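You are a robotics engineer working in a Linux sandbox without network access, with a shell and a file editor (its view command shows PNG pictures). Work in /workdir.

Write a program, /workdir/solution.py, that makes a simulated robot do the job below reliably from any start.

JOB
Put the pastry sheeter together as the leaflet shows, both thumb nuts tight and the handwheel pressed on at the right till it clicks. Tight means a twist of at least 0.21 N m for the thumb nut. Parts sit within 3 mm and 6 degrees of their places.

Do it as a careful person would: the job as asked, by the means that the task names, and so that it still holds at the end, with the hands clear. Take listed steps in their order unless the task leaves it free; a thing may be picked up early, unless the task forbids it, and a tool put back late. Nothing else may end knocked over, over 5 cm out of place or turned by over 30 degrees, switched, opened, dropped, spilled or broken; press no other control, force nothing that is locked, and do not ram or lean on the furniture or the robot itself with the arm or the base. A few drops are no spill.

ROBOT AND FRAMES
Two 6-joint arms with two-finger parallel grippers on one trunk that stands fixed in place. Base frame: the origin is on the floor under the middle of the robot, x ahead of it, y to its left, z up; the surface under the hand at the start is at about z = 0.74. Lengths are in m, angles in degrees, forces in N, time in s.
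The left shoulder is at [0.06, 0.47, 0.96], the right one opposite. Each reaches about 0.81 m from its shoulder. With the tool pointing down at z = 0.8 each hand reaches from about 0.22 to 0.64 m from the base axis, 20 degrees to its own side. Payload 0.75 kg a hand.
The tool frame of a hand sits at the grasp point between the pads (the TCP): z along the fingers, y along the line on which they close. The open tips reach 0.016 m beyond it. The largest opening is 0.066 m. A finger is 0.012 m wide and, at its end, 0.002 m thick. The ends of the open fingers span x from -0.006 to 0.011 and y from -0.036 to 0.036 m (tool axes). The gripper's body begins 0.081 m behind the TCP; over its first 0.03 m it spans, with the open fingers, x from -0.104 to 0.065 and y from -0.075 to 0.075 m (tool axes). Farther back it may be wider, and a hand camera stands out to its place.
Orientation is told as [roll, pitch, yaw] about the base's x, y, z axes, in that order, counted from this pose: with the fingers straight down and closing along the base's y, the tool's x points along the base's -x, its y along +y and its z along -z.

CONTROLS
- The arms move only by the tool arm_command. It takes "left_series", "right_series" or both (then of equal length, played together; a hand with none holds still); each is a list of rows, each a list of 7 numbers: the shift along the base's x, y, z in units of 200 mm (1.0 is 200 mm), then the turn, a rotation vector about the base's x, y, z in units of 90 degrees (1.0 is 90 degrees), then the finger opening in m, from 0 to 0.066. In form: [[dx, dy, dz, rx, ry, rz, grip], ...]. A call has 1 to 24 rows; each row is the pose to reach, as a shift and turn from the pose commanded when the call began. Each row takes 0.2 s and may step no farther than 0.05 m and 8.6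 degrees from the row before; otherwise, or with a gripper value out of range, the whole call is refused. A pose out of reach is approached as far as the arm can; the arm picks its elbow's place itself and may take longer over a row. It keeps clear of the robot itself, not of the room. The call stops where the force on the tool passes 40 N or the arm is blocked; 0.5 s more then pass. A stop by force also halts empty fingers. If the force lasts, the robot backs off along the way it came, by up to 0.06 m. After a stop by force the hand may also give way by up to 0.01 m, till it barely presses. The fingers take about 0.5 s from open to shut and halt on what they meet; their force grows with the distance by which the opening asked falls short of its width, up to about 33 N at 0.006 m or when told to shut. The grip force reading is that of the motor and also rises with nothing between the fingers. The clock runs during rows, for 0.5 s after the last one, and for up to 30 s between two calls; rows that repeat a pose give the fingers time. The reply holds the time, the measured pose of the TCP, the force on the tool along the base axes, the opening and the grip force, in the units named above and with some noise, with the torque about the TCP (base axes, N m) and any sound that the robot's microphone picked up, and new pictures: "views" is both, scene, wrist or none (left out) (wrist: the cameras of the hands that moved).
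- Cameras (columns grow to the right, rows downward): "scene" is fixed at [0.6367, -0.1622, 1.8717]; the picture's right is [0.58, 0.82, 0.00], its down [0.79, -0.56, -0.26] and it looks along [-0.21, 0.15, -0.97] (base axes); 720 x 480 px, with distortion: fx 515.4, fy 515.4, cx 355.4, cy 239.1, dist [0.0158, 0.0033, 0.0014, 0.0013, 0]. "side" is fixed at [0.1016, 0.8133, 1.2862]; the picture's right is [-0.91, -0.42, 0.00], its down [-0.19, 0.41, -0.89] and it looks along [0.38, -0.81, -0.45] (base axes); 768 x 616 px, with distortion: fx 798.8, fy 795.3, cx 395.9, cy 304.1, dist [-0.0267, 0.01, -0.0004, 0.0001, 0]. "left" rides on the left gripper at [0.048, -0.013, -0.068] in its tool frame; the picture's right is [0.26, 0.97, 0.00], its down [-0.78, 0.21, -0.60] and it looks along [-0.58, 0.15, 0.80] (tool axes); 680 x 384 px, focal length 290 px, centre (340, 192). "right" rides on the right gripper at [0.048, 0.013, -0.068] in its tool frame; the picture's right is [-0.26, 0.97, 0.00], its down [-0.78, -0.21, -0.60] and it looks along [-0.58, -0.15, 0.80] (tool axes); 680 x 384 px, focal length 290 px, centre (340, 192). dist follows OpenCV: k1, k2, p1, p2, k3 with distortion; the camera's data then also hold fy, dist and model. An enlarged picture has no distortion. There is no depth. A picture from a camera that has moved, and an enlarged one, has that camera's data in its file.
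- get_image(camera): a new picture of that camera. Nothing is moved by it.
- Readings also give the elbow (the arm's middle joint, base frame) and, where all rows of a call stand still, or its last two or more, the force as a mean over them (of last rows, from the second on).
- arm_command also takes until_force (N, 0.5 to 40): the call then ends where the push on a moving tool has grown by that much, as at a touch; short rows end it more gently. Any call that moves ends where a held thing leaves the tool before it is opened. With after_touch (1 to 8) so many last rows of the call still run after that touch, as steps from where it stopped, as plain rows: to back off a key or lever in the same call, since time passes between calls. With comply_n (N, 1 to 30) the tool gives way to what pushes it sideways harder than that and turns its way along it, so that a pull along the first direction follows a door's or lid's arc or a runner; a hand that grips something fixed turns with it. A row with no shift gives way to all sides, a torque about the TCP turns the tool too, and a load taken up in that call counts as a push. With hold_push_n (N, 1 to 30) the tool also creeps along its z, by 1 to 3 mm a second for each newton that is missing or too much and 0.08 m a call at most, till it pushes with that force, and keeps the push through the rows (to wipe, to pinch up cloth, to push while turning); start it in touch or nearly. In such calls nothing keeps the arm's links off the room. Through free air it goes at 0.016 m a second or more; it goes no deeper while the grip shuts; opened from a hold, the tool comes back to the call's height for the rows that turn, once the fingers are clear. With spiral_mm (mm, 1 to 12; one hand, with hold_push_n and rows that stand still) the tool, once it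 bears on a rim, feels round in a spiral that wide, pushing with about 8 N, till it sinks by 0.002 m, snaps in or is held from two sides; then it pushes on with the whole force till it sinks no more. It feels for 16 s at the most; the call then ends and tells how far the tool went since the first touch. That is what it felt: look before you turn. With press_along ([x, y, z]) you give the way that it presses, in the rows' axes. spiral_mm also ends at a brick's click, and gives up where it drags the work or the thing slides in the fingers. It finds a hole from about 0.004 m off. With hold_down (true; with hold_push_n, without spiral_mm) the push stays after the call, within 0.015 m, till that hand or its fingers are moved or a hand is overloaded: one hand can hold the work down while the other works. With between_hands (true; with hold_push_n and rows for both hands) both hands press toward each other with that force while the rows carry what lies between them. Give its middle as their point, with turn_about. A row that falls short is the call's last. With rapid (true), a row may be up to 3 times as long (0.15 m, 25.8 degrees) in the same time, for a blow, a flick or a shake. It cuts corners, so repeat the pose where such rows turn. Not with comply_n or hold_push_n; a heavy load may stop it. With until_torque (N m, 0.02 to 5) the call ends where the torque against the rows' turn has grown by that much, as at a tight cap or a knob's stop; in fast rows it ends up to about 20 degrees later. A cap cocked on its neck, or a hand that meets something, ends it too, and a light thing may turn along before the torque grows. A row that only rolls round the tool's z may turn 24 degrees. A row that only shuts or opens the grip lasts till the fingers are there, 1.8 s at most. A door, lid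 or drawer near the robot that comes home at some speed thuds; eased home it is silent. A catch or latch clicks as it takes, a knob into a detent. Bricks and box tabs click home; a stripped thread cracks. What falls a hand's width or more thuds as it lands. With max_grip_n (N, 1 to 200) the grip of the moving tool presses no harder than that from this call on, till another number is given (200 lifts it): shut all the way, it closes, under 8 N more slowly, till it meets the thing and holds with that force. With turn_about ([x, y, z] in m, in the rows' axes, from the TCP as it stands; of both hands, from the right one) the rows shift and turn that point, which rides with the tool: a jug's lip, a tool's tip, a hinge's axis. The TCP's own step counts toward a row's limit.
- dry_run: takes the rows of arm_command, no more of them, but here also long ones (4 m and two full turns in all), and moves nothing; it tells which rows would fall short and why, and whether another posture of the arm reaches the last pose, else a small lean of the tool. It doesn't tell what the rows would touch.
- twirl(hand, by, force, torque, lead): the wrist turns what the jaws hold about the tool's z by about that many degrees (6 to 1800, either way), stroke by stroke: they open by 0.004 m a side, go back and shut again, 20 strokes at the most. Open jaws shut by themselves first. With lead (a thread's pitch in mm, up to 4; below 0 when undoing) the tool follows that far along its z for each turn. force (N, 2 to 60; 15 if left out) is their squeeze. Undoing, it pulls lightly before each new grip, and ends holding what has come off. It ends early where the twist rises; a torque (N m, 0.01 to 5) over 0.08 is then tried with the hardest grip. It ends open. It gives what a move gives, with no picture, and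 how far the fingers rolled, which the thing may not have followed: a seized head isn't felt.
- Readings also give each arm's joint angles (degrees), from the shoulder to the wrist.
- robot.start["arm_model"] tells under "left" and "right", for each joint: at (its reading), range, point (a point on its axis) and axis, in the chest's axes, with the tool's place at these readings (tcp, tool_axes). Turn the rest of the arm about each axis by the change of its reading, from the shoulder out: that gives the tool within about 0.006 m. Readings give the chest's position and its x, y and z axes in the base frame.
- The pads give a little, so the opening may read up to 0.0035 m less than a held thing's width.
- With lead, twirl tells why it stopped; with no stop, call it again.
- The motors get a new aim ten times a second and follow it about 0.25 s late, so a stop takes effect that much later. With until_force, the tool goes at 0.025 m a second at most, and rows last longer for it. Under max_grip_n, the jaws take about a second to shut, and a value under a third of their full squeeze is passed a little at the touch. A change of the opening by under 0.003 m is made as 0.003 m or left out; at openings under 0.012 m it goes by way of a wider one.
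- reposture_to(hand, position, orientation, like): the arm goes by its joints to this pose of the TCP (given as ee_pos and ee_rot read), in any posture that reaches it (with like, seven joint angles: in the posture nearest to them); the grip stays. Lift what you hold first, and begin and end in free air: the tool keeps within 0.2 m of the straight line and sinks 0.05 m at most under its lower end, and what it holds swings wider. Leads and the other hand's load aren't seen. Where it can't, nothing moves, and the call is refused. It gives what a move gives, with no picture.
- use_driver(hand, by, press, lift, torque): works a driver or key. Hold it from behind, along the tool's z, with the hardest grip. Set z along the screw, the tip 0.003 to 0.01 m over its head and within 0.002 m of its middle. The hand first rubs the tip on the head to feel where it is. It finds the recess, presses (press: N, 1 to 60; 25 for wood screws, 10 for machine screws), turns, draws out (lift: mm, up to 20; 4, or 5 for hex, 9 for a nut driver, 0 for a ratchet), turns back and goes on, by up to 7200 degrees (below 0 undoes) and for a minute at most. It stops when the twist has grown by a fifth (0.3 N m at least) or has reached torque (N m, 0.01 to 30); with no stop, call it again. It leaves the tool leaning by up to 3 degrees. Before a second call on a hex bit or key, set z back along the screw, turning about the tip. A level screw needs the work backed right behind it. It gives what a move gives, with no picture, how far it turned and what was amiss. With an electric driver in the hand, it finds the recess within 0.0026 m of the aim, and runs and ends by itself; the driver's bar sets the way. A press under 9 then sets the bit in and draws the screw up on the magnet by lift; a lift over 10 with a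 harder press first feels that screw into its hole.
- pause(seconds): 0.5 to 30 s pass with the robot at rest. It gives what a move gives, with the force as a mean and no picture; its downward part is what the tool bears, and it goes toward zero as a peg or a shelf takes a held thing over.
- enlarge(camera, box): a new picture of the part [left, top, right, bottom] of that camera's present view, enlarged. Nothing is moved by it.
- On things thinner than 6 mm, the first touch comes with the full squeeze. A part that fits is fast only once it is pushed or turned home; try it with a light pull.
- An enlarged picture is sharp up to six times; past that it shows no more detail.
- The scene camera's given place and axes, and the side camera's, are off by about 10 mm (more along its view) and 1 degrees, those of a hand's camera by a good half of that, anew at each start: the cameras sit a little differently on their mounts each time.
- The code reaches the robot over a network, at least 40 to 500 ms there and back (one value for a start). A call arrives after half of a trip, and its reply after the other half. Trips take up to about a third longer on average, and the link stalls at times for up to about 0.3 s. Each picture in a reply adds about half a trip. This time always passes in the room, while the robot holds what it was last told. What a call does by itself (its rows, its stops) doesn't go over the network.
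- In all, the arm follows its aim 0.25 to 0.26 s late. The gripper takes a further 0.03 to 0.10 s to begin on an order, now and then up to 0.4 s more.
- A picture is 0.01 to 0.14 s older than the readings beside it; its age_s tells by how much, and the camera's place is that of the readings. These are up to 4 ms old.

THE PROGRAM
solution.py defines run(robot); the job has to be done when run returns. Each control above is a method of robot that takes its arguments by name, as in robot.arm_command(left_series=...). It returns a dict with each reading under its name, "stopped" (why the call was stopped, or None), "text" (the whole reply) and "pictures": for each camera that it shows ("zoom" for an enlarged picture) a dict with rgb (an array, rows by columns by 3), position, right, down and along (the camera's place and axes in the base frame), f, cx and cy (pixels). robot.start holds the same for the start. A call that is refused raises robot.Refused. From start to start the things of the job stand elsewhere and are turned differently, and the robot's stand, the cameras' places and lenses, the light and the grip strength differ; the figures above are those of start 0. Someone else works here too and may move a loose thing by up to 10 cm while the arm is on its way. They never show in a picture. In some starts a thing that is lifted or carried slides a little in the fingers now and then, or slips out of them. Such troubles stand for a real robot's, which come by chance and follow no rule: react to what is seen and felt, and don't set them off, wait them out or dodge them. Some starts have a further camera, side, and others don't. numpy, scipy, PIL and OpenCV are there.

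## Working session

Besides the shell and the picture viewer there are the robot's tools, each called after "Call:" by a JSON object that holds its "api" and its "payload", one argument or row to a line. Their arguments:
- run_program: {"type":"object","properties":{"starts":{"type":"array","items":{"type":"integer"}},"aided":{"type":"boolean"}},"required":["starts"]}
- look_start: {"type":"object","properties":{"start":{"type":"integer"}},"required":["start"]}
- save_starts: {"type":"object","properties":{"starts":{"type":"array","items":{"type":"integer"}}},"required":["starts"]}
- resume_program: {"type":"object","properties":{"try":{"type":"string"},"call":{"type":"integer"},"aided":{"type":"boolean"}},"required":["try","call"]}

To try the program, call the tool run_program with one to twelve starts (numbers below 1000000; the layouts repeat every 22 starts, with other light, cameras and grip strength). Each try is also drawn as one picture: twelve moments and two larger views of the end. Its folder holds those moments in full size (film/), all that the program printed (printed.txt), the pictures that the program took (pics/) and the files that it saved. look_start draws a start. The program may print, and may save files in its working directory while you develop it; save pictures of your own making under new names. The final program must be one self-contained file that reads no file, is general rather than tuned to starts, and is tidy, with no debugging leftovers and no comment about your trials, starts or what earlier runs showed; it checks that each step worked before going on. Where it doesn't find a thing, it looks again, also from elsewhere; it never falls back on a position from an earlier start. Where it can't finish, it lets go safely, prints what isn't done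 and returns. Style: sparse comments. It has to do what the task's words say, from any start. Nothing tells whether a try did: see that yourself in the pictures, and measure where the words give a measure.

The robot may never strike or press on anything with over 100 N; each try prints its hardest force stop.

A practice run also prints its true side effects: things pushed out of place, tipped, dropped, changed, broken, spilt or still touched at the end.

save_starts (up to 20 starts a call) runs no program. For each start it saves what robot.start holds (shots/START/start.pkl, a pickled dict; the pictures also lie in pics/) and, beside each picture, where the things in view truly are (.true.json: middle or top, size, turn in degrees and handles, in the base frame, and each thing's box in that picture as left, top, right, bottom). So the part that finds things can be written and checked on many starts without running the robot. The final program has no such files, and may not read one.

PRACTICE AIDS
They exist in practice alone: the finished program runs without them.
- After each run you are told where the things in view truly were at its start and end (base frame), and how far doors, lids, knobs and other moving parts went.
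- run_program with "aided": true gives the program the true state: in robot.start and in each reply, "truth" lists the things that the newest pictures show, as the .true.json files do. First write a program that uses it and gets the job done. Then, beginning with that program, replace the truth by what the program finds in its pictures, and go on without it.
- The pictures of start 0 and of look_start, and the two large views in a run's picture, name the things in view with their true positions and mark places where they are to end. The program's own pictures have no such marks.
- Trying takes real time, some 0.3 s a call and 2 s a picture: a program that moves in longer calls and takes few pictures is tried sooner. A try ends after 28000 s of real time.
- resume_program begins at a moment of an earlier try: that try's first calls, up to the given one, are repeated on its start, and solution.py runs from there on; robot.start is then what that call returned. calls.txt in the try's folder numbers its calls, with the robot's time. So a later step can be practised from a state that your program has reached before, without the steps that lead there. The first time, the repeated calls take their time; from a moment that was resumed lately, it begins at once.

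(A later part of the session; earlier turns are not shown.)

```bash
cd /workdir; cat src/30_kin.py src/35_hand.py src/40_parts.py src/50_terrain.py
```

```text
# ---------------------------------------------------------------- arm kinematics

DOWN = np.diag([-1.0, 1.0, -1.0])
JOINTS = [0, 1, 3, 4, 5, 6]


def read_pose(reply, side):
    R = Rotation.from_euler('xyz', reply[side + '_ee_rot'], degrees=True).as_matrix()
    return pose(reply[side + '_ee_pos'], R @ DOWN)


class Chain:
    """The joints of one arm as the motors read them, in the base frame."""

    def __init__(self, start, side):
        model = start['arm_model'][side]
        chest = np.array(start['chest position'])
        self.rest = np.array(model['at'])[JOINTS] * DEG
        self.range = np.array(model['range'])[JOINTS] * DEG
        self.points = np.array(model['point'])[JOINTS] + chest
        self.axes = unit(np.array(model['axis'])[JOINTS])
        u, _, vt = np.linalg.svd(np.array(model['tool_axes']).T)
        self.tool = pose(model['tcp'] + chest, u @ vt)

    def forward(self, q):
        """The tool's pose, and a point on and the direction of each joint's axis."""
        R, p = np.eye(3), np.zeros(3)
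        points, axes = np.empty((6, 3)), np.empty((6, 3))
        for i in range(6):
            points[i], axes[i] = R @ self.points[i] + p, R @ self.axes[i]
            R = turn(axes[i] * (q[i] - self.rest[i])) @ R
            p = points[i] - R @ self.points[i]
        return pose(p, R) @ self.tool, points, axes

    def carry(self, qs, points):
        """Where points of the tool's frame are in each of many postures."""
        points = apply(self.tool, points)[None]
        for i in reversed(range(6)):
            R = Rotation.from_rotvec(np.outer(qs[:, i] - self.rest[i], self.axes[i])).as_matrix()
            points = (points - self.points[i]) @ R.transpose(0, 2, 1) + self.points[i]
        return points

    def jacobian(self, q):
        T, points, axes = self.forward(q)
        return T, np.hstack([np.cross(axes, T[:3, 3] - points), axes]).T

    def solve(self, T, q):
        """Joint angles near q that reach T, or None."""
        q = np.array(q, float)
        for _ in range(25):
            at, J = self.jacobian(q)
            error = np.r_[T[:3, 3] - at[:3, 3], cv2.Rodrigues(T[:3, :3] @ at[:3, :3].T)[0].ravel()]
            if norm(error) < 2e-4:
                return q
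            step = np.linalg.solve(J.T @ J + 2e-5 * np.eye(6), J.T @ error)
            q += step * min(1, 0.5 / np.abs(step).max())
        return None

    def postures(self, poses):
        """Elbow-up joint angles for many poses at once, with the elbow's bend; 0 is out of reach."""
        upright, points, axes = self.forward(np.zeros(6))
        signs = np.sign(axes[np.arange(6), [2, 1, 1, 2, 1, 2]])
        upper, fore = points[2] - points[1], norm(points[4] - points[2])
        R = poses[:, :3, :3] @ upright[:3, :3].T
        wrist = poses[:, :3, 3] - R @ (upright[:3, 3] - points[4]) - points[1]
        heading = np.arctan2(wrist[:, 1], wrist[:, 0])
        bend = np.arccos(np.clip(((wrist ** 2).sum(1) - upper @ upper - fore ** 2) / (2 * norm(upper) * fore), -1, 1))
        slope = (np.arctan2(norm(wrist[:, :2], axis=1), wrist[:, 2])
                 - np.arctan2(fore * np.sin(bend), norm(upper) + fore * np.cos(bend)))
        crook = np.arctan2(upper[0], upper[2])
        W = Rotation.from_euler('ZY', np.c_[heading, slope + bend]).as_matrix().transpose(0, 2, 1) @ R
        return signs * np.c_[heading, slope - crook, bend + crook, np.arctan2(W[:, 1, 2], W[:, 0, 2]),
                             np.arccos(np.clip(W[:, 2, 2], -1, 1)), np.arctan2(W[:, 2, 1], -W[:, 2, 0])], bend

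    def slack(self, q):
        """How far the nearest joint is from its limit."""
        return np.minimum(q - self.range[:, 0], self.range[:, 1] - q).min(-1)


class Calibration:
    """Maps an arm's readings to the world: a base pose, joint offsets and the camera's mount."""

    SPREAD = np.r_[0.03, 0.03, 0.004, np.array([0.4, 0.4, 2.0]) * DEG,
                   np.full(6, 2 * DEG), np.full(3, 0.004), np.full(3, 0.6 * DEG)]

    def __init__(self, chain, base, mount):
        self.chain, self.base0, self.mount0 = chain, base, mount
        self.sightings = []
        self.covariance = np.diag(self.SPREAD ** 2)
        self._use(np.zeros(18))

    def _use(self, x):
        self.x, self.bias = x, x[6:12]
        self.base, self.mount = moved(self.base0, x[:6], np.zeros(3)), moved(self.mount0, x[12:])

    def tool(self, q):
        return self.base @ self.chain.forward(q + self.bias)[0]

    def camera(self, q):
        return self.tool(q) @ self.mount

    def joints(self, T, q):
        """The readings near q at which the tool truly is at T, or None."""
        q = self.chain.solve(inv(self.base) @ T, q + self.bias)
        return None if q is None else q - self.bias

    def _slopes(self, q):
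        T, points, axes = self.chain.forward(q + self.bias)
        T, points, axes = self.base @ T, apply(self.base, points), axes @ self.base[:3, :3].T
        C = T @ self.mount
        base = np.eye(6)
        base[:3, 3:] = np.cross(np.eye(3), C[:3, 3] - self.x[:3]).T
        joints = np.hstack([np.cross(axes, C[:3, 3] - points), axes]).T
        return C, np.hstack([base, joints, np.kron(np.eye(2), T[:3, :3])])

    def doubt(self, q):
        """Covariance of the camera's predicted pose."""
        J = self._slopes(q)[1]
        return J @ self.covariance @ J.T + np.diag(np.repeat([0.4 * MM, 0.06 * DEG], 3) ** 2)

    def learn(self, q, located):
        floor = np.diag(np.repeat([0.3 * MM, 0.04 * DEG], 3) ** 2)
        self.sightings.append((q, located.T, np.linalg.inv(4 * np.linalg.inv(located.information) + floor)))
        for _ in range(3):
            H, b = np.diag(self.SPREAD ** -2.0), -self.x / self.SPREAD ** 2
            for q, T, W in self.sightings:
                C, J = self._slopes(q)
                r = offset(T, C)
                W = W / (1 + r @ W @ r / 100) if len(self.sightings) > 6 else W
                H, b = H + J.T @ W @ J, b + J.T @ W @ r
            self.covariance = np.linalg.inv(H)
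            self._use(self.x + self.covariance @ b)


# ---------------------------------------------------------------- the gripper's shape

WIDE = 0.066
TIP = np.array([3, 0, 15]) * MM
FINGER = [(16, -2.2, 8.2, 0, 1.5), (-34, -21.5, 21, 5.3, 24.3), (-47, -26.5, 27, 6.6, 27.8),
          (-58, -28, 27.5, 7.8, 27.8), (-74, -19.5, 19.5, 8, 27.8)]


def skin(solids, spacing):
    """Points spread over the surfaces of convex solids."""
    points = []
    for corners in solids:
        for a, b, c in corners[ConvexHull(corners).simplices]:
            n = int(max(norm(b - a), norm(c - a), norm(c - b)) / spacing * 1.5) + 1
            i, j = np.nonzero(np.add.outer(np.arange(n + 1), np.arange(n + 1)) <= n)
            points.append(a + np.outer(i / n, b - a) + np.outer(j / n, c - a))
    points = np.vstack(list(solids) + points)
    return points[np.sort(np.unique(np.round(points / spacing), axis=0, return_index=True)[1])]


def finger_corners(sections):
    return np.array([(x, y, z) for z, x0, x1, y0, y1 in sections for x in (x0, x1) for y in (y0, y1)]) * MM


def palm_points():
    def slab(outline, half):
        return np.array([(x, y, z) for x, z in outline for y in (-half, half)]) * MM

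    return skin([slab([(-21, -74), (21, -74), (29, -92), (20, -103), (-21, -103)], 76),
                 slab([(-104, -95), (-120, -123), (-79, -141), (-66, -114)], 22),
                 slab([(-42, -87), (-70, -114), (-70, -135), (15, -135), (15, -87)], 18),
                 slab([(20, -85), (48, -71), (61, -83), (52, -93), (20, -93)], 25),
                 slab([(-40, -135), (40, -135), (40, -215), (-40, -215)], 32)], 9 * MM)


FINGER_POINTS = np.vstack([skin([finger_corners(FINGER[:2])], 2.8 * MM),
                           skin([finger_corners(FINGER[1:])], 6 * MM)])
PALM_POINTS = palm_points()


def hand_points(opening):
    finger = FINGER_POINTS + Y * opening / 2
    return np.vstack([finger, finger * [1, -1, 1], PALM_POINTS])


HAND_CORNERS = hand_points(0.02)[ConvexHull(hand_points(0.02)).vertices]
OPEN_HAND = np.vstack([hand_points(WIDE)[ConvexHull(hand_points(WIDE)).vertices], hand_points(WIDE)[::37]])


def finger_shape(opening):
    s = Shape()
    corners = (finger_corners(FINGER) + Y * opening / 2) / MM
    s.solid(corners)
    s.solid(corners * [1, -1, 1])
    return s.done()


# ---------------------------------------------------------------- the kit

SIDES = (-1, 1)
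BENCH = -15 * MM
MAT_X, MAT_Y = (-207, 138), (-428, 428)


def at(x, y, z, R=None):
    return pose(np.array([x, y, z]) * MM, R)


def spins(axis, count):
    return [pose(R=turn(axis * 2 * np.pi * k / count)) for k in range(count)]


def frame_shape():
    s = Shape().box((-85, 85), (-100, 100), (3, 15), 1.7)
    for i, j in itertools.product(SIDES, SIDES):
        s.lathe((62 * i, 78 * j, 0), Z, [(15, 7), (75.1, 7)])
        s.lathe((62 * i, 78 * j, 0), Z, [(75.1, 3.5), (84, 3.5), (87, 1.2)], rings=[0])
        s.prism(1, (78.1 * j, 91.9 * j), [(12.1 * i, 15), (29.9 * i, 15), (29.9 * i, 134.9),
                                          (13.8 * i, 134.9), (12.1 * i, 131.7)])
        s.box((23.8 * i, 27.1 * i), (30.2 * j, 59.8 * j), (15, 20.7))
    for j in SIDES:
        s.box((-12.1, 12.1), (78.1 * j, 91.9 * j), (15, 40))
        s.lathe((-21 * j, 85 * j, 0), Z, [(134.9, 3.85), (153.6, 3.85), (155.1, 2.9)], rings=[0, 2])
        s.box((-33.4, -29.9), (73.1 * j, 80.5 * j), (90, 130))
        s.box((-42.3, -38.4), (73.1 * j, 84.4 * j), (90, 124))
        s.box((-38.4, -29.9), (80.5 * j, 84.4 * j), (90, 126))
        s.box((-38.4, -33.4), (73.1 * j, 80.5 * j), (90, 94))
    return s.done()


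def holder_shape():
    s = Shape()
    for i, j in itertools.product(SIDES, SIDES):
        for x in (10, 90):
            s.solid(list(itertools.product((x + 6.5 * i, x + 10.5 * i), (287 + 83 * j, 293 + 83 * j), (0, 26))))
        s.solid(list(itertools.product((-170 + 2 * i, -170 + 6 * i), (55 * j - 6, 55 * j + 6), (0, 13))))
        s.solid(list(itertools.product((-168, -127), (-190 + 8 * j, -190 + 12 * j), (0, 15))))
        s.solid(list(itertools.product((-147.5 + 24 * i, -147.5 + 34 * i), (-198, -182), (0, 10))))
    for y in (-300, -375):
        s.solid(list(itertools.product((-163, -157), (y - 3, y + 3), (0, 9))))
    s.solid(list(itertools.product((-100, -49), (205, 375), (0, 7.5))))
    return s.done()


def block_shape(height, notch=None):
    s = Shape(0.35)
    solid = notch or height
    for ends, w in (((-10.35, -7.5), 16.95), ((-7.5, 7.5), 11.5), ((7.5, 10.35), 16.95)):
        s.prism(1, ends, [(x * i, z) for i in SIDES for x, z in ((w - 1.7, 0), (w, 2.3), (w, solid))])
        for i in SIDES if notch else ():
            s.prism(1, ends, [(6.5 * i, notch), (w * i, notch), (w * i, height),
                              (8.35 * i, height), (6.5 * i, height - 3.1)])
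    return s.done()


def roller_shape(spline):
    s = Shape().lathe((0, 0, 0), Y, [(-73.4, 16.8), (-71.5, 19), (71.5, 19), (73.4, 16.8)])
    for j in SIDES:
        s.lathe((0, 0, 0), Y * j, [(73.4, 5.95), (99.9, 5.95)])
    if spline:
        s.lathe((0, 0, 0), -Y, [(99.9, 4.2), (112, 4.2), (116, 2.5)], rings=[2])
    return s.done()


def table_shape():
    s = Shape().box((-27.9, 27.9), (-65.9, 65.9), (10, 12.5))
    for i in SIDES:
        s.box((-27.9, 27.9), (63.4 * i, 65.9 * i), (12.5, 23))
        s.box((24.6 * i, 27 * i), (-60.4, 60.4), (0, 10))
        s.box((-11.8, 11.8), (65.9 * i, 88.8 * i), (10, 12.5)).ring((0, 78 * i, 12.5), Z, 4.3)
    return s.done()


def pan_shape():
    s = Shape()
    s.solid(list(itertools.product((-19.8, 19.8), (-72.4, 72.4), (0, 2))))
    for i in SIDES:
        s.box((19.8 * i, 22.4 * i), (-71.5, 71.5), (0, 16), 0.2)
        s.box((-19, 19), (72.4 * i, 74.8 * i), (0, 16), 0.2)
    return s.done()


def bridge_shape():
    s = Shape().box((-30, 30), (-96, 96), (0, 5.8)).box((-7, 7), (-34.8, 34.8), (5.8, 27.7), 2.8)
    return s.ring((-21, 85, 5.8), Z, 4.55).ring((21, -85, 5.8), Z, 4.55).done()


def nut_shape():
    s = Shape(0.35, 0.45).lathe((0, 0, 0), Z, [(0, 8), (6, 8)])
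    s.lathe((0, 0, 0), Z, [(6, 14.15), (6.6, 14.8), (17.4, 14.8), (18, 14.15)], rings=[0, 3])
    return s.ring((0, 0, 18), Z, 4.35).ring((0, 0, 0), Z, 4.8).done()


def wheel_shape():
    s = Shape().lathe((0, 0, 0), Y, [(-7, 35), (-4, 38), (4, 38), (7, 35)])
    s.lathe((0, 0, 0), Y, [(7, 11), (15, 11)], rings=[1])
    s.lathe((31, 0, 0), Y, [(-32, 3.7), (-28, 5.8), (-20, 5.8), (-7, 3.5)], rings=[0])
    s.ring((0, 7, 0), Y, 29).ring((0, -7, 0), Y, 29).ring((0, -7.1, 0), Y, 11)
    return s.ring((0, 15, 0), Y, 5.95).done()


FRAME = Body(frame_shape(), pose(), 'frame')
MAT = Body(Shape(2).box(MAT_X, MAT_Y, (-15, 0), 2).done(), pose(), 'mat')
HOLDERS = Body(holder_shape(), pose(), 'holders', 1.5 * MM)
LEAFLET = Body(Shape().prism(1, (-340, 260), [(168, -15), (340, -15), (340, 225), (262, 225)]).done(), pose(), 'leaflet')
TRUNK = Shape().box((-50, 166), (-650, 650), (600, 818)).done()


class Kind:
    """A kind of part. twins leave it looking the same; downs are the ways it can lie."""

    def __init__(self, name, colour, shape, twins, downs, holder=None, weight=0.4):
        self.name, self.colour, self.shape, self.twins = name, colour, shape, np.array(twins)
        self.holder, self.weight = holder, weight
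        self.skin = skin(shape.corners, 2.5 * MM)
        self.small, self.long = shape.radius < 0.035, shape.radius > 0.07
        self.ends = np.outer(SIDES, Y) * shape.high[:, 1].max() * self.long
        self.rests = []
        for down in downs:
            R = swing(unit(down), -Z)
            low = (shape.vertices @ R.T)[:, 2].min()
            self.rests.append(pose(-R @ shape.centre * [1, 1, 0] - low * Z, R))
        self.grasps = []

    def likeness(self, A, B):
        """The twin of pose A that is turned least from B, and that angle."""
        twins = A @ self.twins
        cosines = (np.einsum('nij,ij->n', twins[:, :3, :3], B[:3, :3]) - 1) / 2
        return twins[cosines.argmax()], np.arccos(min(cosines.max(), 1))

    def headings(self, rest, count):
        """The rest turned about the vertical in count steps, without those that look the same."""
        poses = []
        for spin in spins(Z, count):
            if not poses or self.likeness(spin @ rest, poses[0])[1] > np.pi / count:
                poses.append(spin @ rest)
            else:
                break
        return poses

    def pinch(self, closing, width, places, tilts, depth=0.0, cost=0.0, down=-Z):
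        """Adds grasps whose fingertips reach depth past one of the places."""
        for point, tilt, flip in itertools.product(places, tilts, SIDES):
            y, z = closing * flip, turn(closing * tilt * DEG) @ down
            x = np.cross(y, z)
            T = at(*(np.array(point) + (depth - 16) * z - 3 * x), np.column_stack([x, y, z]))
            points = hand_points((width + 5) * MM)
            if self.shape.distance(apply(T, np.vstack([points, points[::2] - 0.012 * Z]))).min() > 0.8 * MM:
                self.grasps.append(Grasp(T, width * MM, cost + 15 * norm(np.array(point) * MM - self.shape.centre)))
        return self


class Part(Body):
    def __init__(self, kind, T):
        super().__init__(kind.shape, T, kind.name)
        self.kind, self.seat, self.failures, self.tries, self.score = kind, None, [], 0, 0


class Grasp:
    def __init__(self, T, width, cost):
        self.T, self.width, self.cost = T, width, cost


def make_kinds():
    around, leaning, halves = range(-180, 180, 15), range(-60, 61, 15), spins(Z, 2)
    kinds = []
    for name, colour, height, notch, levels in (('lower bearing', 'warm', 26.7, 14.3, (9,)),
                                                ('gap block', 'green', 41, 28.5, (13, 22)),
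                                                ('top block', 'black', 26.8, None, (11, 17))):
        block = Kind(name, colour, block_shape(height, notch), halves, (-Z, Y, X, Z))
        block.pinch(Y, 20.7, [(x, 0, z) for x in (-5, 0, 5) for z in levels], around)
        kinds.append(block.pinch(X, 33.9, [(0, 9, height * share) for share in (0.45, 0.7)], around, 3.5, cost=0.5))
    steel = Kind('steel roller', 'steel', roller_shape(True), spins(Y, 24), [-Z], at(10, 290, 22.6), 4.8)
    wood = Kind('wooden roller', 'warm', roller_shape(False),
                [a @ b for a in spins(Y, 24) for b in halves], [-Z], at(90, 290, 22.6), 3.2)
    for roller, ahead in ((steel, 12), (wood, 25)):
        places = [(0, y, 0) for y in (-ahead, 0, ahead)]
        kinds.append(roller.pinch(X, 37, places, leaning, 8).pinch(X, 37.5, places, leaning, 4, cost=1))
    table = Kind('dough table', 'steel', table_shape(), halves, (-Z, Z, X), weight=1.4)
    table.pinch(X, 55.5, [(0, y, 8) for y in (0, -20, -40)], around, 2)
    for tilt in range(-60, 61, 10):
        table.pinch(Y, 2.5, [(x, -64.65, 14 + 5.2 * abs(np.sin(tilt * DEG))) for x in (-20, 0, 20)],
                    [tilt], cost=1)
    table.pinch(X, 23.6, [(0, -77, 11.2)], range(20, 66, 5), 3.5, cost=2)
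    pan = Kind('flour pan', 'warm', pan_shape(), halves, (-Z, Z, X))
    pan.pinch(X, 44.8, [(0, y, 9) for y in (0, -15, -30, -45)], around, 2.5)
    pan.pinch(X, 2.6, [(21.1, y, 8) for y in (-30, 0, 30)], leaning, cost=1)
    guard = Kind('finger guard', 'warm', Shape().box((-1.55, 1.55), (-79.6, 79.6), (-22.5, 22.5), 0.5).done(),
                 [a @ b for a in spins(Y, 2) for b in halves], [X], at(-170, 0, 22.5))
    guard.pinch(X, 3.1, [(0, y, z) for y in (0, -12, -24, -36, -46) for z in (4, 10)], leaning)
    # The hand's camera has to see one end of the guard.
    guard.grasps = [g for g in guard.grasps if apply(inv(g.T), guard.ends - 0.01 * Z)[:, 0].max() < 0.037]
    bridge = Kind('bridge plate', 'steel', bridge_shape(), halves, [-Z], at(-74.5, 290, 8.5), 3.2)
    bridge.pinch(X, 14, [(0, y, 13) for y in (0, -14)], leaning)
    nut = Kind('thumb nut', 'warm', nut_shape(), spins(Z, 24), (-Z, X, Z))
    nut.pinch(Y, 28.5, [(0, 0, 12)], range(-70, 71, 10), 3.5)
    nut.pinch(Y, 28.5, [(0, 0, 9)], range(-180, 180, 10), 3, cost=0.5)
    wheel = Kind('handwheel', 'warm', wheel_shape(), [pose()], [(0, 1, -0.33), (-0.38, -1, 0)],
                 at(-147.6, -190, 38.2), 1.6)
    for tilt in around:
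        wheel.pinch(Y, 14, [turn(Y * tilt * DEG) @ Z * 31], [tilt], 2)
    return {kind.name: kind for kind in kinds + [table, pan, guard, bridge, nut, wheel]}


class Seat:
    """A place in the sheeter.

    A part goes in along way, meets guides at the distances gates before the end and may slide
    the last drop. It halts short of the end if it then has to be screwed or pressed home.
    lean points to a guide that is taller than the one opposite."""

    def __init__(self, kind, label, T, gates, drop=0.0, short=0.0, way=-Z, turns=None, lean=0 * X):
        self.kind, self.label, self.T, self.done = kind, label, T, False
        self.gates, self.drop, self.short = np.atleast_1d(gates) * MM, drop * MM, short * MM
        self.way, self.lean = way, lean * MM
        self.turns = kind.twins if turns is None else np.array(turns)
        self.axle = unit(turn_vector(self.turns[2, :3, :3])) if len(self.turns) >= 24 else 0 * X

    def nearest(self, T):
        """The seated pose that is turned least from T."""
        home = self.kind.likeness(self.T, T)[0]
        if self.axle.any():
            home[:3, :3] = swing(T[:3, :3] @ self.axle, home[:3, :3] @ self.axle) @ T[:3, :3]
        return home

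    def distance(self, T):
        """How far a part in pose T still has to go."""
        return (self.T[:3, 3] - T[:3, 3]) @ self.way

    def awkwardness(self, poses):
        """The cost of letting the part go in poses that lean away from the seat's."""
        axis = self.T[:3, :3].T @ self.way
        upright = self.kind.holder is None
        return upright * (np.arccos(np.minimum(poses[:, :3, :3] @ axis @ self.way, 1)) / (7 * DEG)) ** 2


def make_seats(kinds):
    def pair(name, z, entry, drop):
        return [Seat(kinds[name], f'{side} {name}', at(0, 85 * j, z), entry, drop)
                for side, j in (('left', 1), ('right', -1))]

    def single(name, T, *rest, **more):
        return Seat(kinds[name], name, T, *rest, **more)

    rocked = [moved(pose(), np.r_[0, 0, 0, Y * a * DEG], np.sign(a) * 22.4 * MM * X) for a in (0, -7, 7, -14, 14)]
    return [single('flour pan', at(0, 0, 15), (120, 6), turns=[r @ t for r in rocked for t in spins(Z, 2)]),
            *pair('lower bearing', 40, 95, 18),
            single('steel roller', at(0, 0, 60.3), 25, 6),
            *pair('gap block', 66.7, 68, 18),
            single('wooden roller', at(0, 0, 101.2), 25, 6),
            *pair('top block', 107.7, 27, 12),
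            Seat(kinds['dough table'], 'back dough table', at(62, 0, 65.1), 12, 6),
            Seat(kinds['dough table'], 'front dough table', at(-62, 0, 65.1), 12, 6),
            single('finger guard', at(-35.9, 0, 116.5), 30, 12, lean=X),
            single('bridge plate', at(0, 0, 135), 20, 6),
            Seat(kinds['thumb nut'], 'left thumb nut', at(-21, 85, 140.8), 14.3, short=7.3),
            Seat(kinds['thumb nut'], 'right thumb nut', at(21, -85, 140.8), 14.3, short=7.3),
            single('handwheel', at(0, -114.5, 60.3), 16.5, 5, 1, Y, spins(Y, 24))]


# ---------------------------------------------------------------- free space

MARGINS = np.array([1, 2.5, 5, 10]) * MM
CORNER, CELLS = np.array([-330, -760]), np.array([760, 1520])


def relief(body):
    """The body's heights on a millimetre grid, grown by each margin, and the grid's first cell."""
    key = body.T.tobytes()
    if body.relief is None or body.relief[0] != key:
        def cells(points, border):
            xy = apply(body.T, points)[:, :2] / MM - CORNER
            return [np.clip(v, 0, CELLS).astype(int) for v in (xy.min(0) - border, xy.max(0) + border + 1)]

        low, high = cells(body.shape.vertices, 12)
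        height = np.full(np.maximum(high - low, 1), -1, np.float32)
        for planes, corners in zip(body.shape.planes, body.shape.corners):
            a, b = cells(corners, 1)
            n = planes[:, :3] @ body.T[:3, :3].T
            rise = np.where(np.abs(n[:, 2]) < 1e-5, 1e-5, n[:, 2])
            xy = (np.mgrid[a[0]:b[0], a[1]:b[1]].transpose(1, 2, 0) + CORNER) * MM
            z = -(xy @ n[:, :2].T + planes[:, 3] - n @ body.T[:3, 3]) / rise
            top, bottom = z[..., rise > 0].min(-1), z[..., rise < 0].max(-1)
            patch = height[a[0] - low[0]:b[0] - low[0], a[1] - low[1]:b[1] - low[1]]
            np.maximum(patch, np.where(top >= bottom, top, -1), out=patch)
        grown = []
        for margin in MARGINS:
            r = np.arange(-int(margin / MM), int(margin / MM) + 1)
            disc = (np.hypot(*np.meshgrid(r, r)) <= margin / MM).astype(np.uint8)
            grown.append(cv2.dilate(height, disc) + np.float32(margin))
        body.relief = key, low, np.array(grown)[:, :high[0] - low[0], :high[1] - low[1]]
    return body.relief[1:]


class Terrain:
    """What stands on the bench, as seen from straight above."""

    def __init__(self, bodies):
        self.heights = np.empty((len(MARGINS), *CELLS), np.float32)
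        self.heights[:] = (BENCH + MARGINS)[:, None, None]
        for body in bodies:
            (i, j), grown = relief(body)
            patch = self.heights[:, i:i + grown.shape[1], j:j + grown.shape[2]]
            np.maximum(patch, grown, out=patch)

    def headroom(self, points):
        """For each margin, how far the lowest of the points is above the obstacles."""
        i, j = np.clip(points[..., :2] / MM - CORNER + 0.5, 0, CELLS - 1).astype(int).reshape(-1, 2).T
        return (points[..., 2].ravel() - self.heights[:, i, j]).min(1)

    def clearance(self, points):
        """The number of margins by which the points are clear."""
        return int((self.headroom(points) >= 0).sum())
```

```bash
cd /workdir; cat src/60_arm.py
```

```text
# ---------------------------------------------------------------- one arm

class Trouble(Exception):
    """A step did not go as planned."""


class Arm:
    """Moves the tool to world poses, making up for the sag and dead band of each joint."""

    BAND = np.array([0.19, 0.5, 0.41, 0.15, 0.22, 0.2]) * DEG
    JITTER = np.array([0.1, 0.15, 0.22, 0.15, 0.19, 0.19]) * DEG
    DROOP = np.array([0, 0.185, 0.102, 0.75, 0.4, 0]) * DEG
    YIELD = np.array([0.37, 0.15, 0.2, 0.7, 0.6, 1.5]) * DEG
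    PARKED = np.array([-30, -40, 130, 0, 65, 0]) * DEG

    def __init__(self, robot, side, base):
        start = robot.start
        self.robot, self.side, self.chain = robot, side, Chain(start, side)
        self.nominal = inv(read_pose(start, side)) @ camera_pose(start['pictures'][side])
        self.model = Calibration(self.chain, base, self.nominal)
        self.heard = []
        self._read(start)
        self.aim, self.grip = self.q.copy(), WIDE
        self.sag, self.band = np.zeros((2, 6))
        self.unsure = np.array([np.eye(2) * (0.5 * j) ** 2 for j in self.JITTER])
        self.fix, self.load, self.width, self.adrift = np.eye(4), None, 0, True

    def _read(self, reply):
        q = np.array(reply[self.side + '_joint angles'])[JOINTS] * DEG
        finer = self.chain.solve(read_pose(reply, self.side), q)
        self.q = q if finer is None or np.abs(finer - q).max() > 2 * DEG else finer
        self.opening, self.reply = reply[self.side + '_opening'], reply
        self.heard += [line for line in reply.get('text', '').splitlines() if line.startswith('heard')]

    @property
    def clicked(self):
        return any(word in line for line in self.heard for word in ('snap', 'click'))

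    @property
    def tool(self):
        return self.fix @ self.model.tool(self.q)

    @property
    def parked(self):
        return np.abs(self.q - self.PARKED).max() < 8 * DEG

    @property
    def shoulder(self):
        return apply(self.model.base, self.chain.points[1])

    def postures(self, poses):
        """Readings for many tool poses, and the cost of working in each; inf where it can't."""
        q, bend = self.chain.postures(inv(self.fix @ self.model.base) @ poses)
        q = q - self.model.bias
        strain = np.array([(55 - bend / DEG) / 20, (30 - q[:, 4] / DEG) / 12, (np.abs(q[:, 3]) / DEG - 70) / 30,
                           (20 - self.chain.slack(q) / DEG) / 10, (bend / DEG - 115) / 10])
        able = (bend > 15 * DEG) & (q[:, 4] > 10 * DEG) & (np.abs(q[:, 3]) < 125 * DEG) \
            & (self.chain.slack(q) > 4 * DEG)
        near = able & (apply(inv(self.model.base), poses[:, :3, 3])[:, 0] < 0.34)
        if near.any():
            able[near] = ~self.barred(q[near])
        return q, np.where(able, (np.maximum(strain, 0) ** 2).sum(0), np.inf)

    def barred(self, qs):
        """Which postures the robot refuses for bringing the hand too close to its trunk."""
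        points = self.chain.carry(qs, OPEN_HAND)
        return ((points[..., 0] < 0.182) & (points[..., 2] < 0.834)).any(1)

    def forearm(self, T):
        """Points under the forearm when the tool is at T."""
        wrist, shoulder = apply(T, -0.2 * Z), self.shoulder
        beside = 0.03 * unit(np.cross(Z, shoulder - wrist))
        line = wrist + np.outer(np.arange(0, 0.3, 0.012), unit(shoulder - wrist)) - 0.035 * Z
        return np.vstack([line - beside, line, line + beside])

    def outline(self, T, opening):
        """Points all over the hand, its load and the forearm."""
        points = [apply(T, hand_points(opening)), self.forearm(T)]
        if self.load:
            points.append(apply(T @ self.load.T, self.load.kind.skin))
        return np.vstack(points)

    def send(self, aims, grips, **options):
        """Plays commanded joint angles and openings, a row each."""
        aims, grips = list(aims), list(grips)
        while aims:
            origin, steps = self.chain.forward(self.aim)[0], [np.zeros(6)]
            while len(steps) <= min(len(aims), 24) and norm(steps[-1][3:]) < 150 * DEG:
                k = len(steps) - 1
                step = offset(self.chain.forward(aims[k])[0], origin)
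                if norm((step - steps[k])[3:]) < 8.5 * DEG and norm((step - steps[k])[:3]) < 0.049:
                    steps.append(step)
                else:
                    aims.insert(k, (aims[k] + (aims[k - 1] if k else self.aim)) / 2)
                    grips.insert(k, grips[k])
            rows = [[*map(float, s[:3] / 0.2), *map(float, s[3:] / (90 * DEG)), float(np.clip(g, 0, WIDE))]
                    for s, g in zip(steps[1:], grips)]
            self._read(self.robot.arm_command(**{self.side + '_series': rows}, **options))
            self.aim, self.grip = aims[len(rows) - 1], grips[len(rows) - 1]
            aims, grips = aims[len(rows):], grips[len(rows):]
            torques(self) #DBG
            if self.reply['stopped']:
                self.aim = self.q.copy()
                raise Trouble(f'the {self.side} arm was stopped: {self.reply["stopped"]}')

    def synchronise(self):
        """Makes the robot's commanded pose known again; rows are steps from it."""
        aim = self.q - self.play(self.q)[0] + self.sag
        T = self.chain.forward(aim)[0]
        angles = Rotation.from_matrix(T[:3, :3] @ DOWN).as_euler('xyz', degrees=True)
        try:
            self._read(self.robot.reposture_to(hand=self.side, position=T[:3, 3].tolist(),
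                                               orientation=angles.tolist(), like=np.insert(aim / DEG, 2, 0).tolist()))
        except self.robot.Refused:
            return
        self.aim, self.sag, self.adrift = aim, np.zeros(6), False

    def play(self, q):
        """How far the joints hang from their commands in this posture, and their dead bands."""
        T, points, axes = self.chain.forward(q)

        def torque(place, weight, joints):
            return (axes * np.cross(place - points, -weight * Z)).sum(1) * (np.arange(6) < joints)

        own = (torque(0.35 * points[1] + 0.65 * points[2], 7.7, 2) + torque((points[2] + points[4]) / 2, 7.3, 3)
               + torque(apply(T, -0.135 * Z), 8.8, 5))
        load = torque(apply(T @ self.load.T, self.load.shape.centre), self.load.kind.weight, 6) if self.load else 0
        drag = 0.08 * DEG * np.abs(own + load) * (np.arange(6) == 1)
        return self.sag + self.DROOP * own + self.YIELD * load, self.band + self.BAND + drag

    def leads(self, path, pace):
        """The commands that pull the joints along a path of readings, and the way each last moved."""
        aims, ways = [self.aim], None
        for a, b in zip(path, path[1:]):
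            way = np.sign(b - a) * (np.abs(b - a) > 0.35 * self.JITTER)
            if ways is None or (way != ways).any():
                sag, band = self.play(a)
                aims += self._divide(aims[-1], a - sag + 0.8 * way * band, 0.04)
            sag, band = self.play(b)
            aims += self._divide(aims[-1], b - sag + way * band, pace)
            ways = way
        return aims[1:], ways

    def _divide(self, a, b, pace):
        poses = [self.chain.forward(q)[0] for q in np.linspace(a, b, 5)]
        steps = np.array([offset(B, A) for A, B in zip(poses, poses[1:])])
        rows = 4 * max(norm(steps[:, :3], axis=1).max() / pace, norm(steps[:, 3:], axis=1).max() / (7.8 * DEG))
        return list(np.linspace(a, b, int(rows) + 2)[1:])

    def follow(self, path, pace, grip=None, free=True):
        """Goes through the readings in path; a free move, with no contact, teaches the friction model."""
        before, last = self.q, path[-2] if len(path) > 1 else self.q
        aims, ways = self.leads([self.q, *path], pace)
        aims += aims[-1:] * 2 * (pace > 0.015)
        self.send(aims, [self.grip if grip is None else grip] * len(aims))
        moves(self, before, path, aims, ways, free) #DBG
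        if free:
            self._learn(ways * ((path[-1] - last) * ways > 2 * self.JITTER), np.abs(self.q - before).max())

    def stroke(self, path, opening):
        """Opens, goes back along a close-set path of readings, grips and follows it."""
        aims, grips = [], []
        for leg, grip in ((path[::-1], opening), (path, 0)):
            rows = [aims[-1] if aims else self.aim]
            for a, b in zip(leg, leg[1:]):
                sag, band = self.play(b)
                rows.append(b - sag + np.sign(b - a) * band)
            aims += rows + rows[-1:] * (grip > 0)
            grips += [grip] * (len(aims) - len(grips))
        self.send(aims, grips)

    def press(self, T, force):
        """Bears on something with the fingertips while the tool stays at T: each joint is led by its share."""
        q = self.trace([T])[-1]
        tool, points, axes = self.chain.forward(q + self.model.bias)
        torque = (axes * np.cross(apply(tool, TIP) - points, force @ self.model.base[:3, :3])).sum(1)
        sag, band = self.play(q)
        aims = self._divide(self.aim, q - sag + np.tanh(3 * torque) * band + self.YIELD * torque, 0.01)
        self.send(aims + aims[-1:], [self.grip] * (len(aims) + 1))
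        log('  press', force, 'torque', torque, 'lead', (self.aim - self.q + sag) / DEG) #DBG

    def wrench(self, point):
        """The force on the tool and its torque about a world point; both include the joints' friction."""
        R = self.model.base[:3, :3]
        force = R @ self.reply[self.side + '_contact_force']
        return force, R @ self.reply[self.side + '_moment'] + np.cross(self.tool[:3, 3] - point, force)

    def _learn(self, ways, travel):
        self.unsure += (min(travel / (60 * DEG), 1) * 0.25 + 0.05) ** 2 * self.JITTER[:, None, None] ** 2 * np.eye(2)
        sag, band = self.play(self.q)
        surprises = self.q - self.aim - sag + ways * band
        if (np.abs(surprises) > 5 * self.JITTER + band * (ways == 0)).any():
            log('  adrift', surprises / DEG) #DBG
            self.adrift = True
        if np.abs(surprises).max() > 4 * DEG:
            self.synchronise()
            raise Trouble(f'the {self.side} arm fell short')
        surprises = np.clip(surprises, -3 * self.JITTER, 3 * self.JITTER)
        for i in np.flatnonzero(ways):
            h = np.array([1, -ways[i]])
            gain = self.unsure[i] @ h / (h @ self.unsure[i] @ h + self.JITTER[i] ** 2)
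            self.sag[i] += gain[0] * surprises[i]
            self.band[i] = np.clip(self.band[i] + gain[1] * surprises[i], -0.5 * self.BAND[i], self.BAND[i])
            self.unsure[i] -= np.outer(gain, h @ self.unsure[i])

    def readings(self, T, near):
        q = self.model.joints(inv(self.fix) @ T, near)
        if q is None or self.chain.slack(q) < 2 * DEG or np.abs(q - near).max() > 40 * DEG:
            raise Trouble(f'the {self.side} arm cannot go straight there')
        return q

    def trace(self, poses):
        """Readings along straight lines from the tool through the poses."""
        path, last = [self.q], self.tool
        for T in poses:
            step = offset(T, last)
            count = int(max(norm(step[:3]) / 0.02, norm(step[3:]) / (7 * DEG))) + 1
            for share in np.arange(1, count + 1) / count:
                path.append(self.readings(moved(last, step * share), path[-1]))
            last = T
        return path[1:]

    def line(self, *poses, pace=0.011, grip=None, free=True):
        self.follow(self.trace(poses), pace, grip, free)

    def reach(self, T, tolerance, tries=3, grip=None):
        """Goes straight to T through free air and corrects until it is within tolerance."""
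        for _ in range(tries):
            error = offset(T, self.tool)
            if norm(error[:3]) + 0.03 * norm(error[3:]) < tolerance and grip in (None, self.grip):
                break
            self.line(T, grip=grip)
        return norm(offset(T, self.tool)[:3])

    def travel(self, goal, terrain, grip=None):
        """Swings to the readings goal, rising at the shoulder as far as the obstacles ask."""
        self.fix = np.eye(4)
        opening = max(self.opening, grip or 0)
        up = -np.eye(6)[1] * DEG
        count = int(np.abs(goal - self.q).max() / (2.5 * DEG)) + 3
        shares, lifts = np.linspace(0, 1, count), np.zeros(count)
        for k, share in enumerate(shares):
            q = self.q + share * (goal - self.q)
            spare = min(0.012, 0.02 * np.abs(goal - self.q).max() * min(share, 1 - share) / (6 * DEG) - 0.008)
            while (terrain.headroom(self.outline(self.model.tool(q), opening))[-1] < spare
                   or share > 0 and self.barred(q[None])[0]):
                q, lifts[k] = q + 1.5 * up, lifts[k] + 1.5
                if lifts[k] > 60:
                    raise Trouble(f'no free way for the {self.side} arm')
        lifts = np.maximum(lifts, np.maximum(np.r_[lifts[1:], 0], np.r_[0, lifts[:-1]]))
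        ramps = np.array([(a, b) for a in range(0, 64, 1) for b in range(0, 64, 1)])
        fits = (ramps[:, :1] + np.outer(ramps[:, 1] - ramps[:, 0], shares) >= lifts).all(1)
        first, last = min(ramps[fits], key=lambda r: r @ r)
        path = [self.q + first * up] * (2 if first else 0) + [goal + last * up] * (2 if last else 0)
        self.follow(path + [goal], 0.04, grip)
        if self.adrift:
            self.synchronise()

    def go(self, T, terrain, grip=None):
        self.fix = np.eye(4)
        q, cost = self.postures(T[None])
        if np.isinf(cost[0]):
            raise Trouble(f'out of reach for the {self.side} arm')
        self.travel(self.model.joints(T, q[0]) if cost[0] < 1 else q[0], terrain, grip)

    def above(self, T, terrain, margin=-1):
        """The tool's pose T, raised until the hand and its load are clear by that margin."""
        return moved(T, Z * max(0.002 - terrain.headroom(self.outline(T, self.opening))[margin], 0))

    def spans(self, width):
        return max(width - 4.5 * MM, 0.8 * MM) < self.opening < width + 2.5 * MM

        self.send([self.aim] * 2, [opening] * 2)

    def take(self, load, width):
        """Notes what the fingers hold: a part with its pose in the tool's frame, or None."""
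        self.load, self.width = load, width
        self.unsure[:, 0, 0] += (0.4 * self.JITTER) ** 2

    def load_box(self):
        """World points of the held part, as far as it is near the fingers."""
        points = apply(self.load.T, self.load.kind.skin)
        return apply(self.tool, points[norm(points - TIP, axis=1) < 0.06])

    def riders(self):
        back = inv(self.model.mount)
        bodies = [Body(finger_shape(self.opening), back, 'fingers', 1.5 * MM)]
        return bodies + ([Body(self.load.shape, back @ self.load.T, 'load', 1.5 * MM)] if self.load else [])

    def shoot(self, *targets):
        """A picture from the hand, and a closer one of each group of world points."""
        picture = self.robot.get_image(camera=self.side)['pictures'][self.side]
        q = self.chain.solve(camera_pose(picture) @ inv(self.nominal), self.q)
        self.q = self.q if q is None else q
        shot = Shot(self.tool @ self.model.mount, [View(picture)], self.riders())
        for points in targets:
            shot.views += close_up(self.robot, self.side, shot, points)
        return shot

    def sight(self, shot, landmarks, others, fresh=False):
        """Finds the camera among the landmarks and corrects the arm's model; returns the points seen."""
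        shot.T = self.tool @ self.model.mount
        doubt = self.model.doubt(self.q)
        slopes = lever(shot.T, np.zeros(3))[:3]
        wrong = np.sqrt(np.linalg.eigvalsh(slopes @ doubt @ slopes.T)[-1])
        prior = np.linalg.inv(doubt * 1.5 + np.diag(np.repeat([1.0 * MM, 0.3 * DEG], 3) ** 2))
        if wrong > 2 * MM or fresh:
            located = search(shot, [shot], landmarks, others, prior, np.clip(wrong / 6, 1.5 * MM, 4 * MM))
        else:
            located = fit(shot, [shot], landmarks, others, 2.5 * MM, prior)
        log(f'  sight {self.side} wrong {wrong/MM:.1f} score {located.score:.2f} n {located.count}', #DBG
            offset(shot.T, self.model.camera(self.q)) / UNITS) #DBG
        keep('sight', shot, landmarks, others) #DBG
        if located.score < 0.4 or located.count < 40:
            shot.T = self.tool @ self.model.mount
            return 0
        if not self.load:
            self.model.learn(self.q, located)
        self.fix = shot.T @ inv(self.model.camera(self.q))
        return located.count


def close_up(robot, camera, shot, points):
    """An enlarged view that shows the world points, unless it would show hardly more detail."""
    wide = shot.views[0]
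    uv = np.clip(wide.project(apply(inv(shot.T), points)), 0, wide.size)
    share = max(((np.ptp(uv, axis=0) + 24) / wide.size).max(), 0.2)
    if share > 0.7:
        return []
    half = share * wide.size / 2
    centre = np.clip((uv.min(0) + uv.max(0)) / 2, half, wide.size - half)
    box = [int(round(v)) for v in (*(centre - half), *(centre + half))]
    return [View(robot.enlarge(camera=camera, box=box)['pictures']['zoom'])]
```

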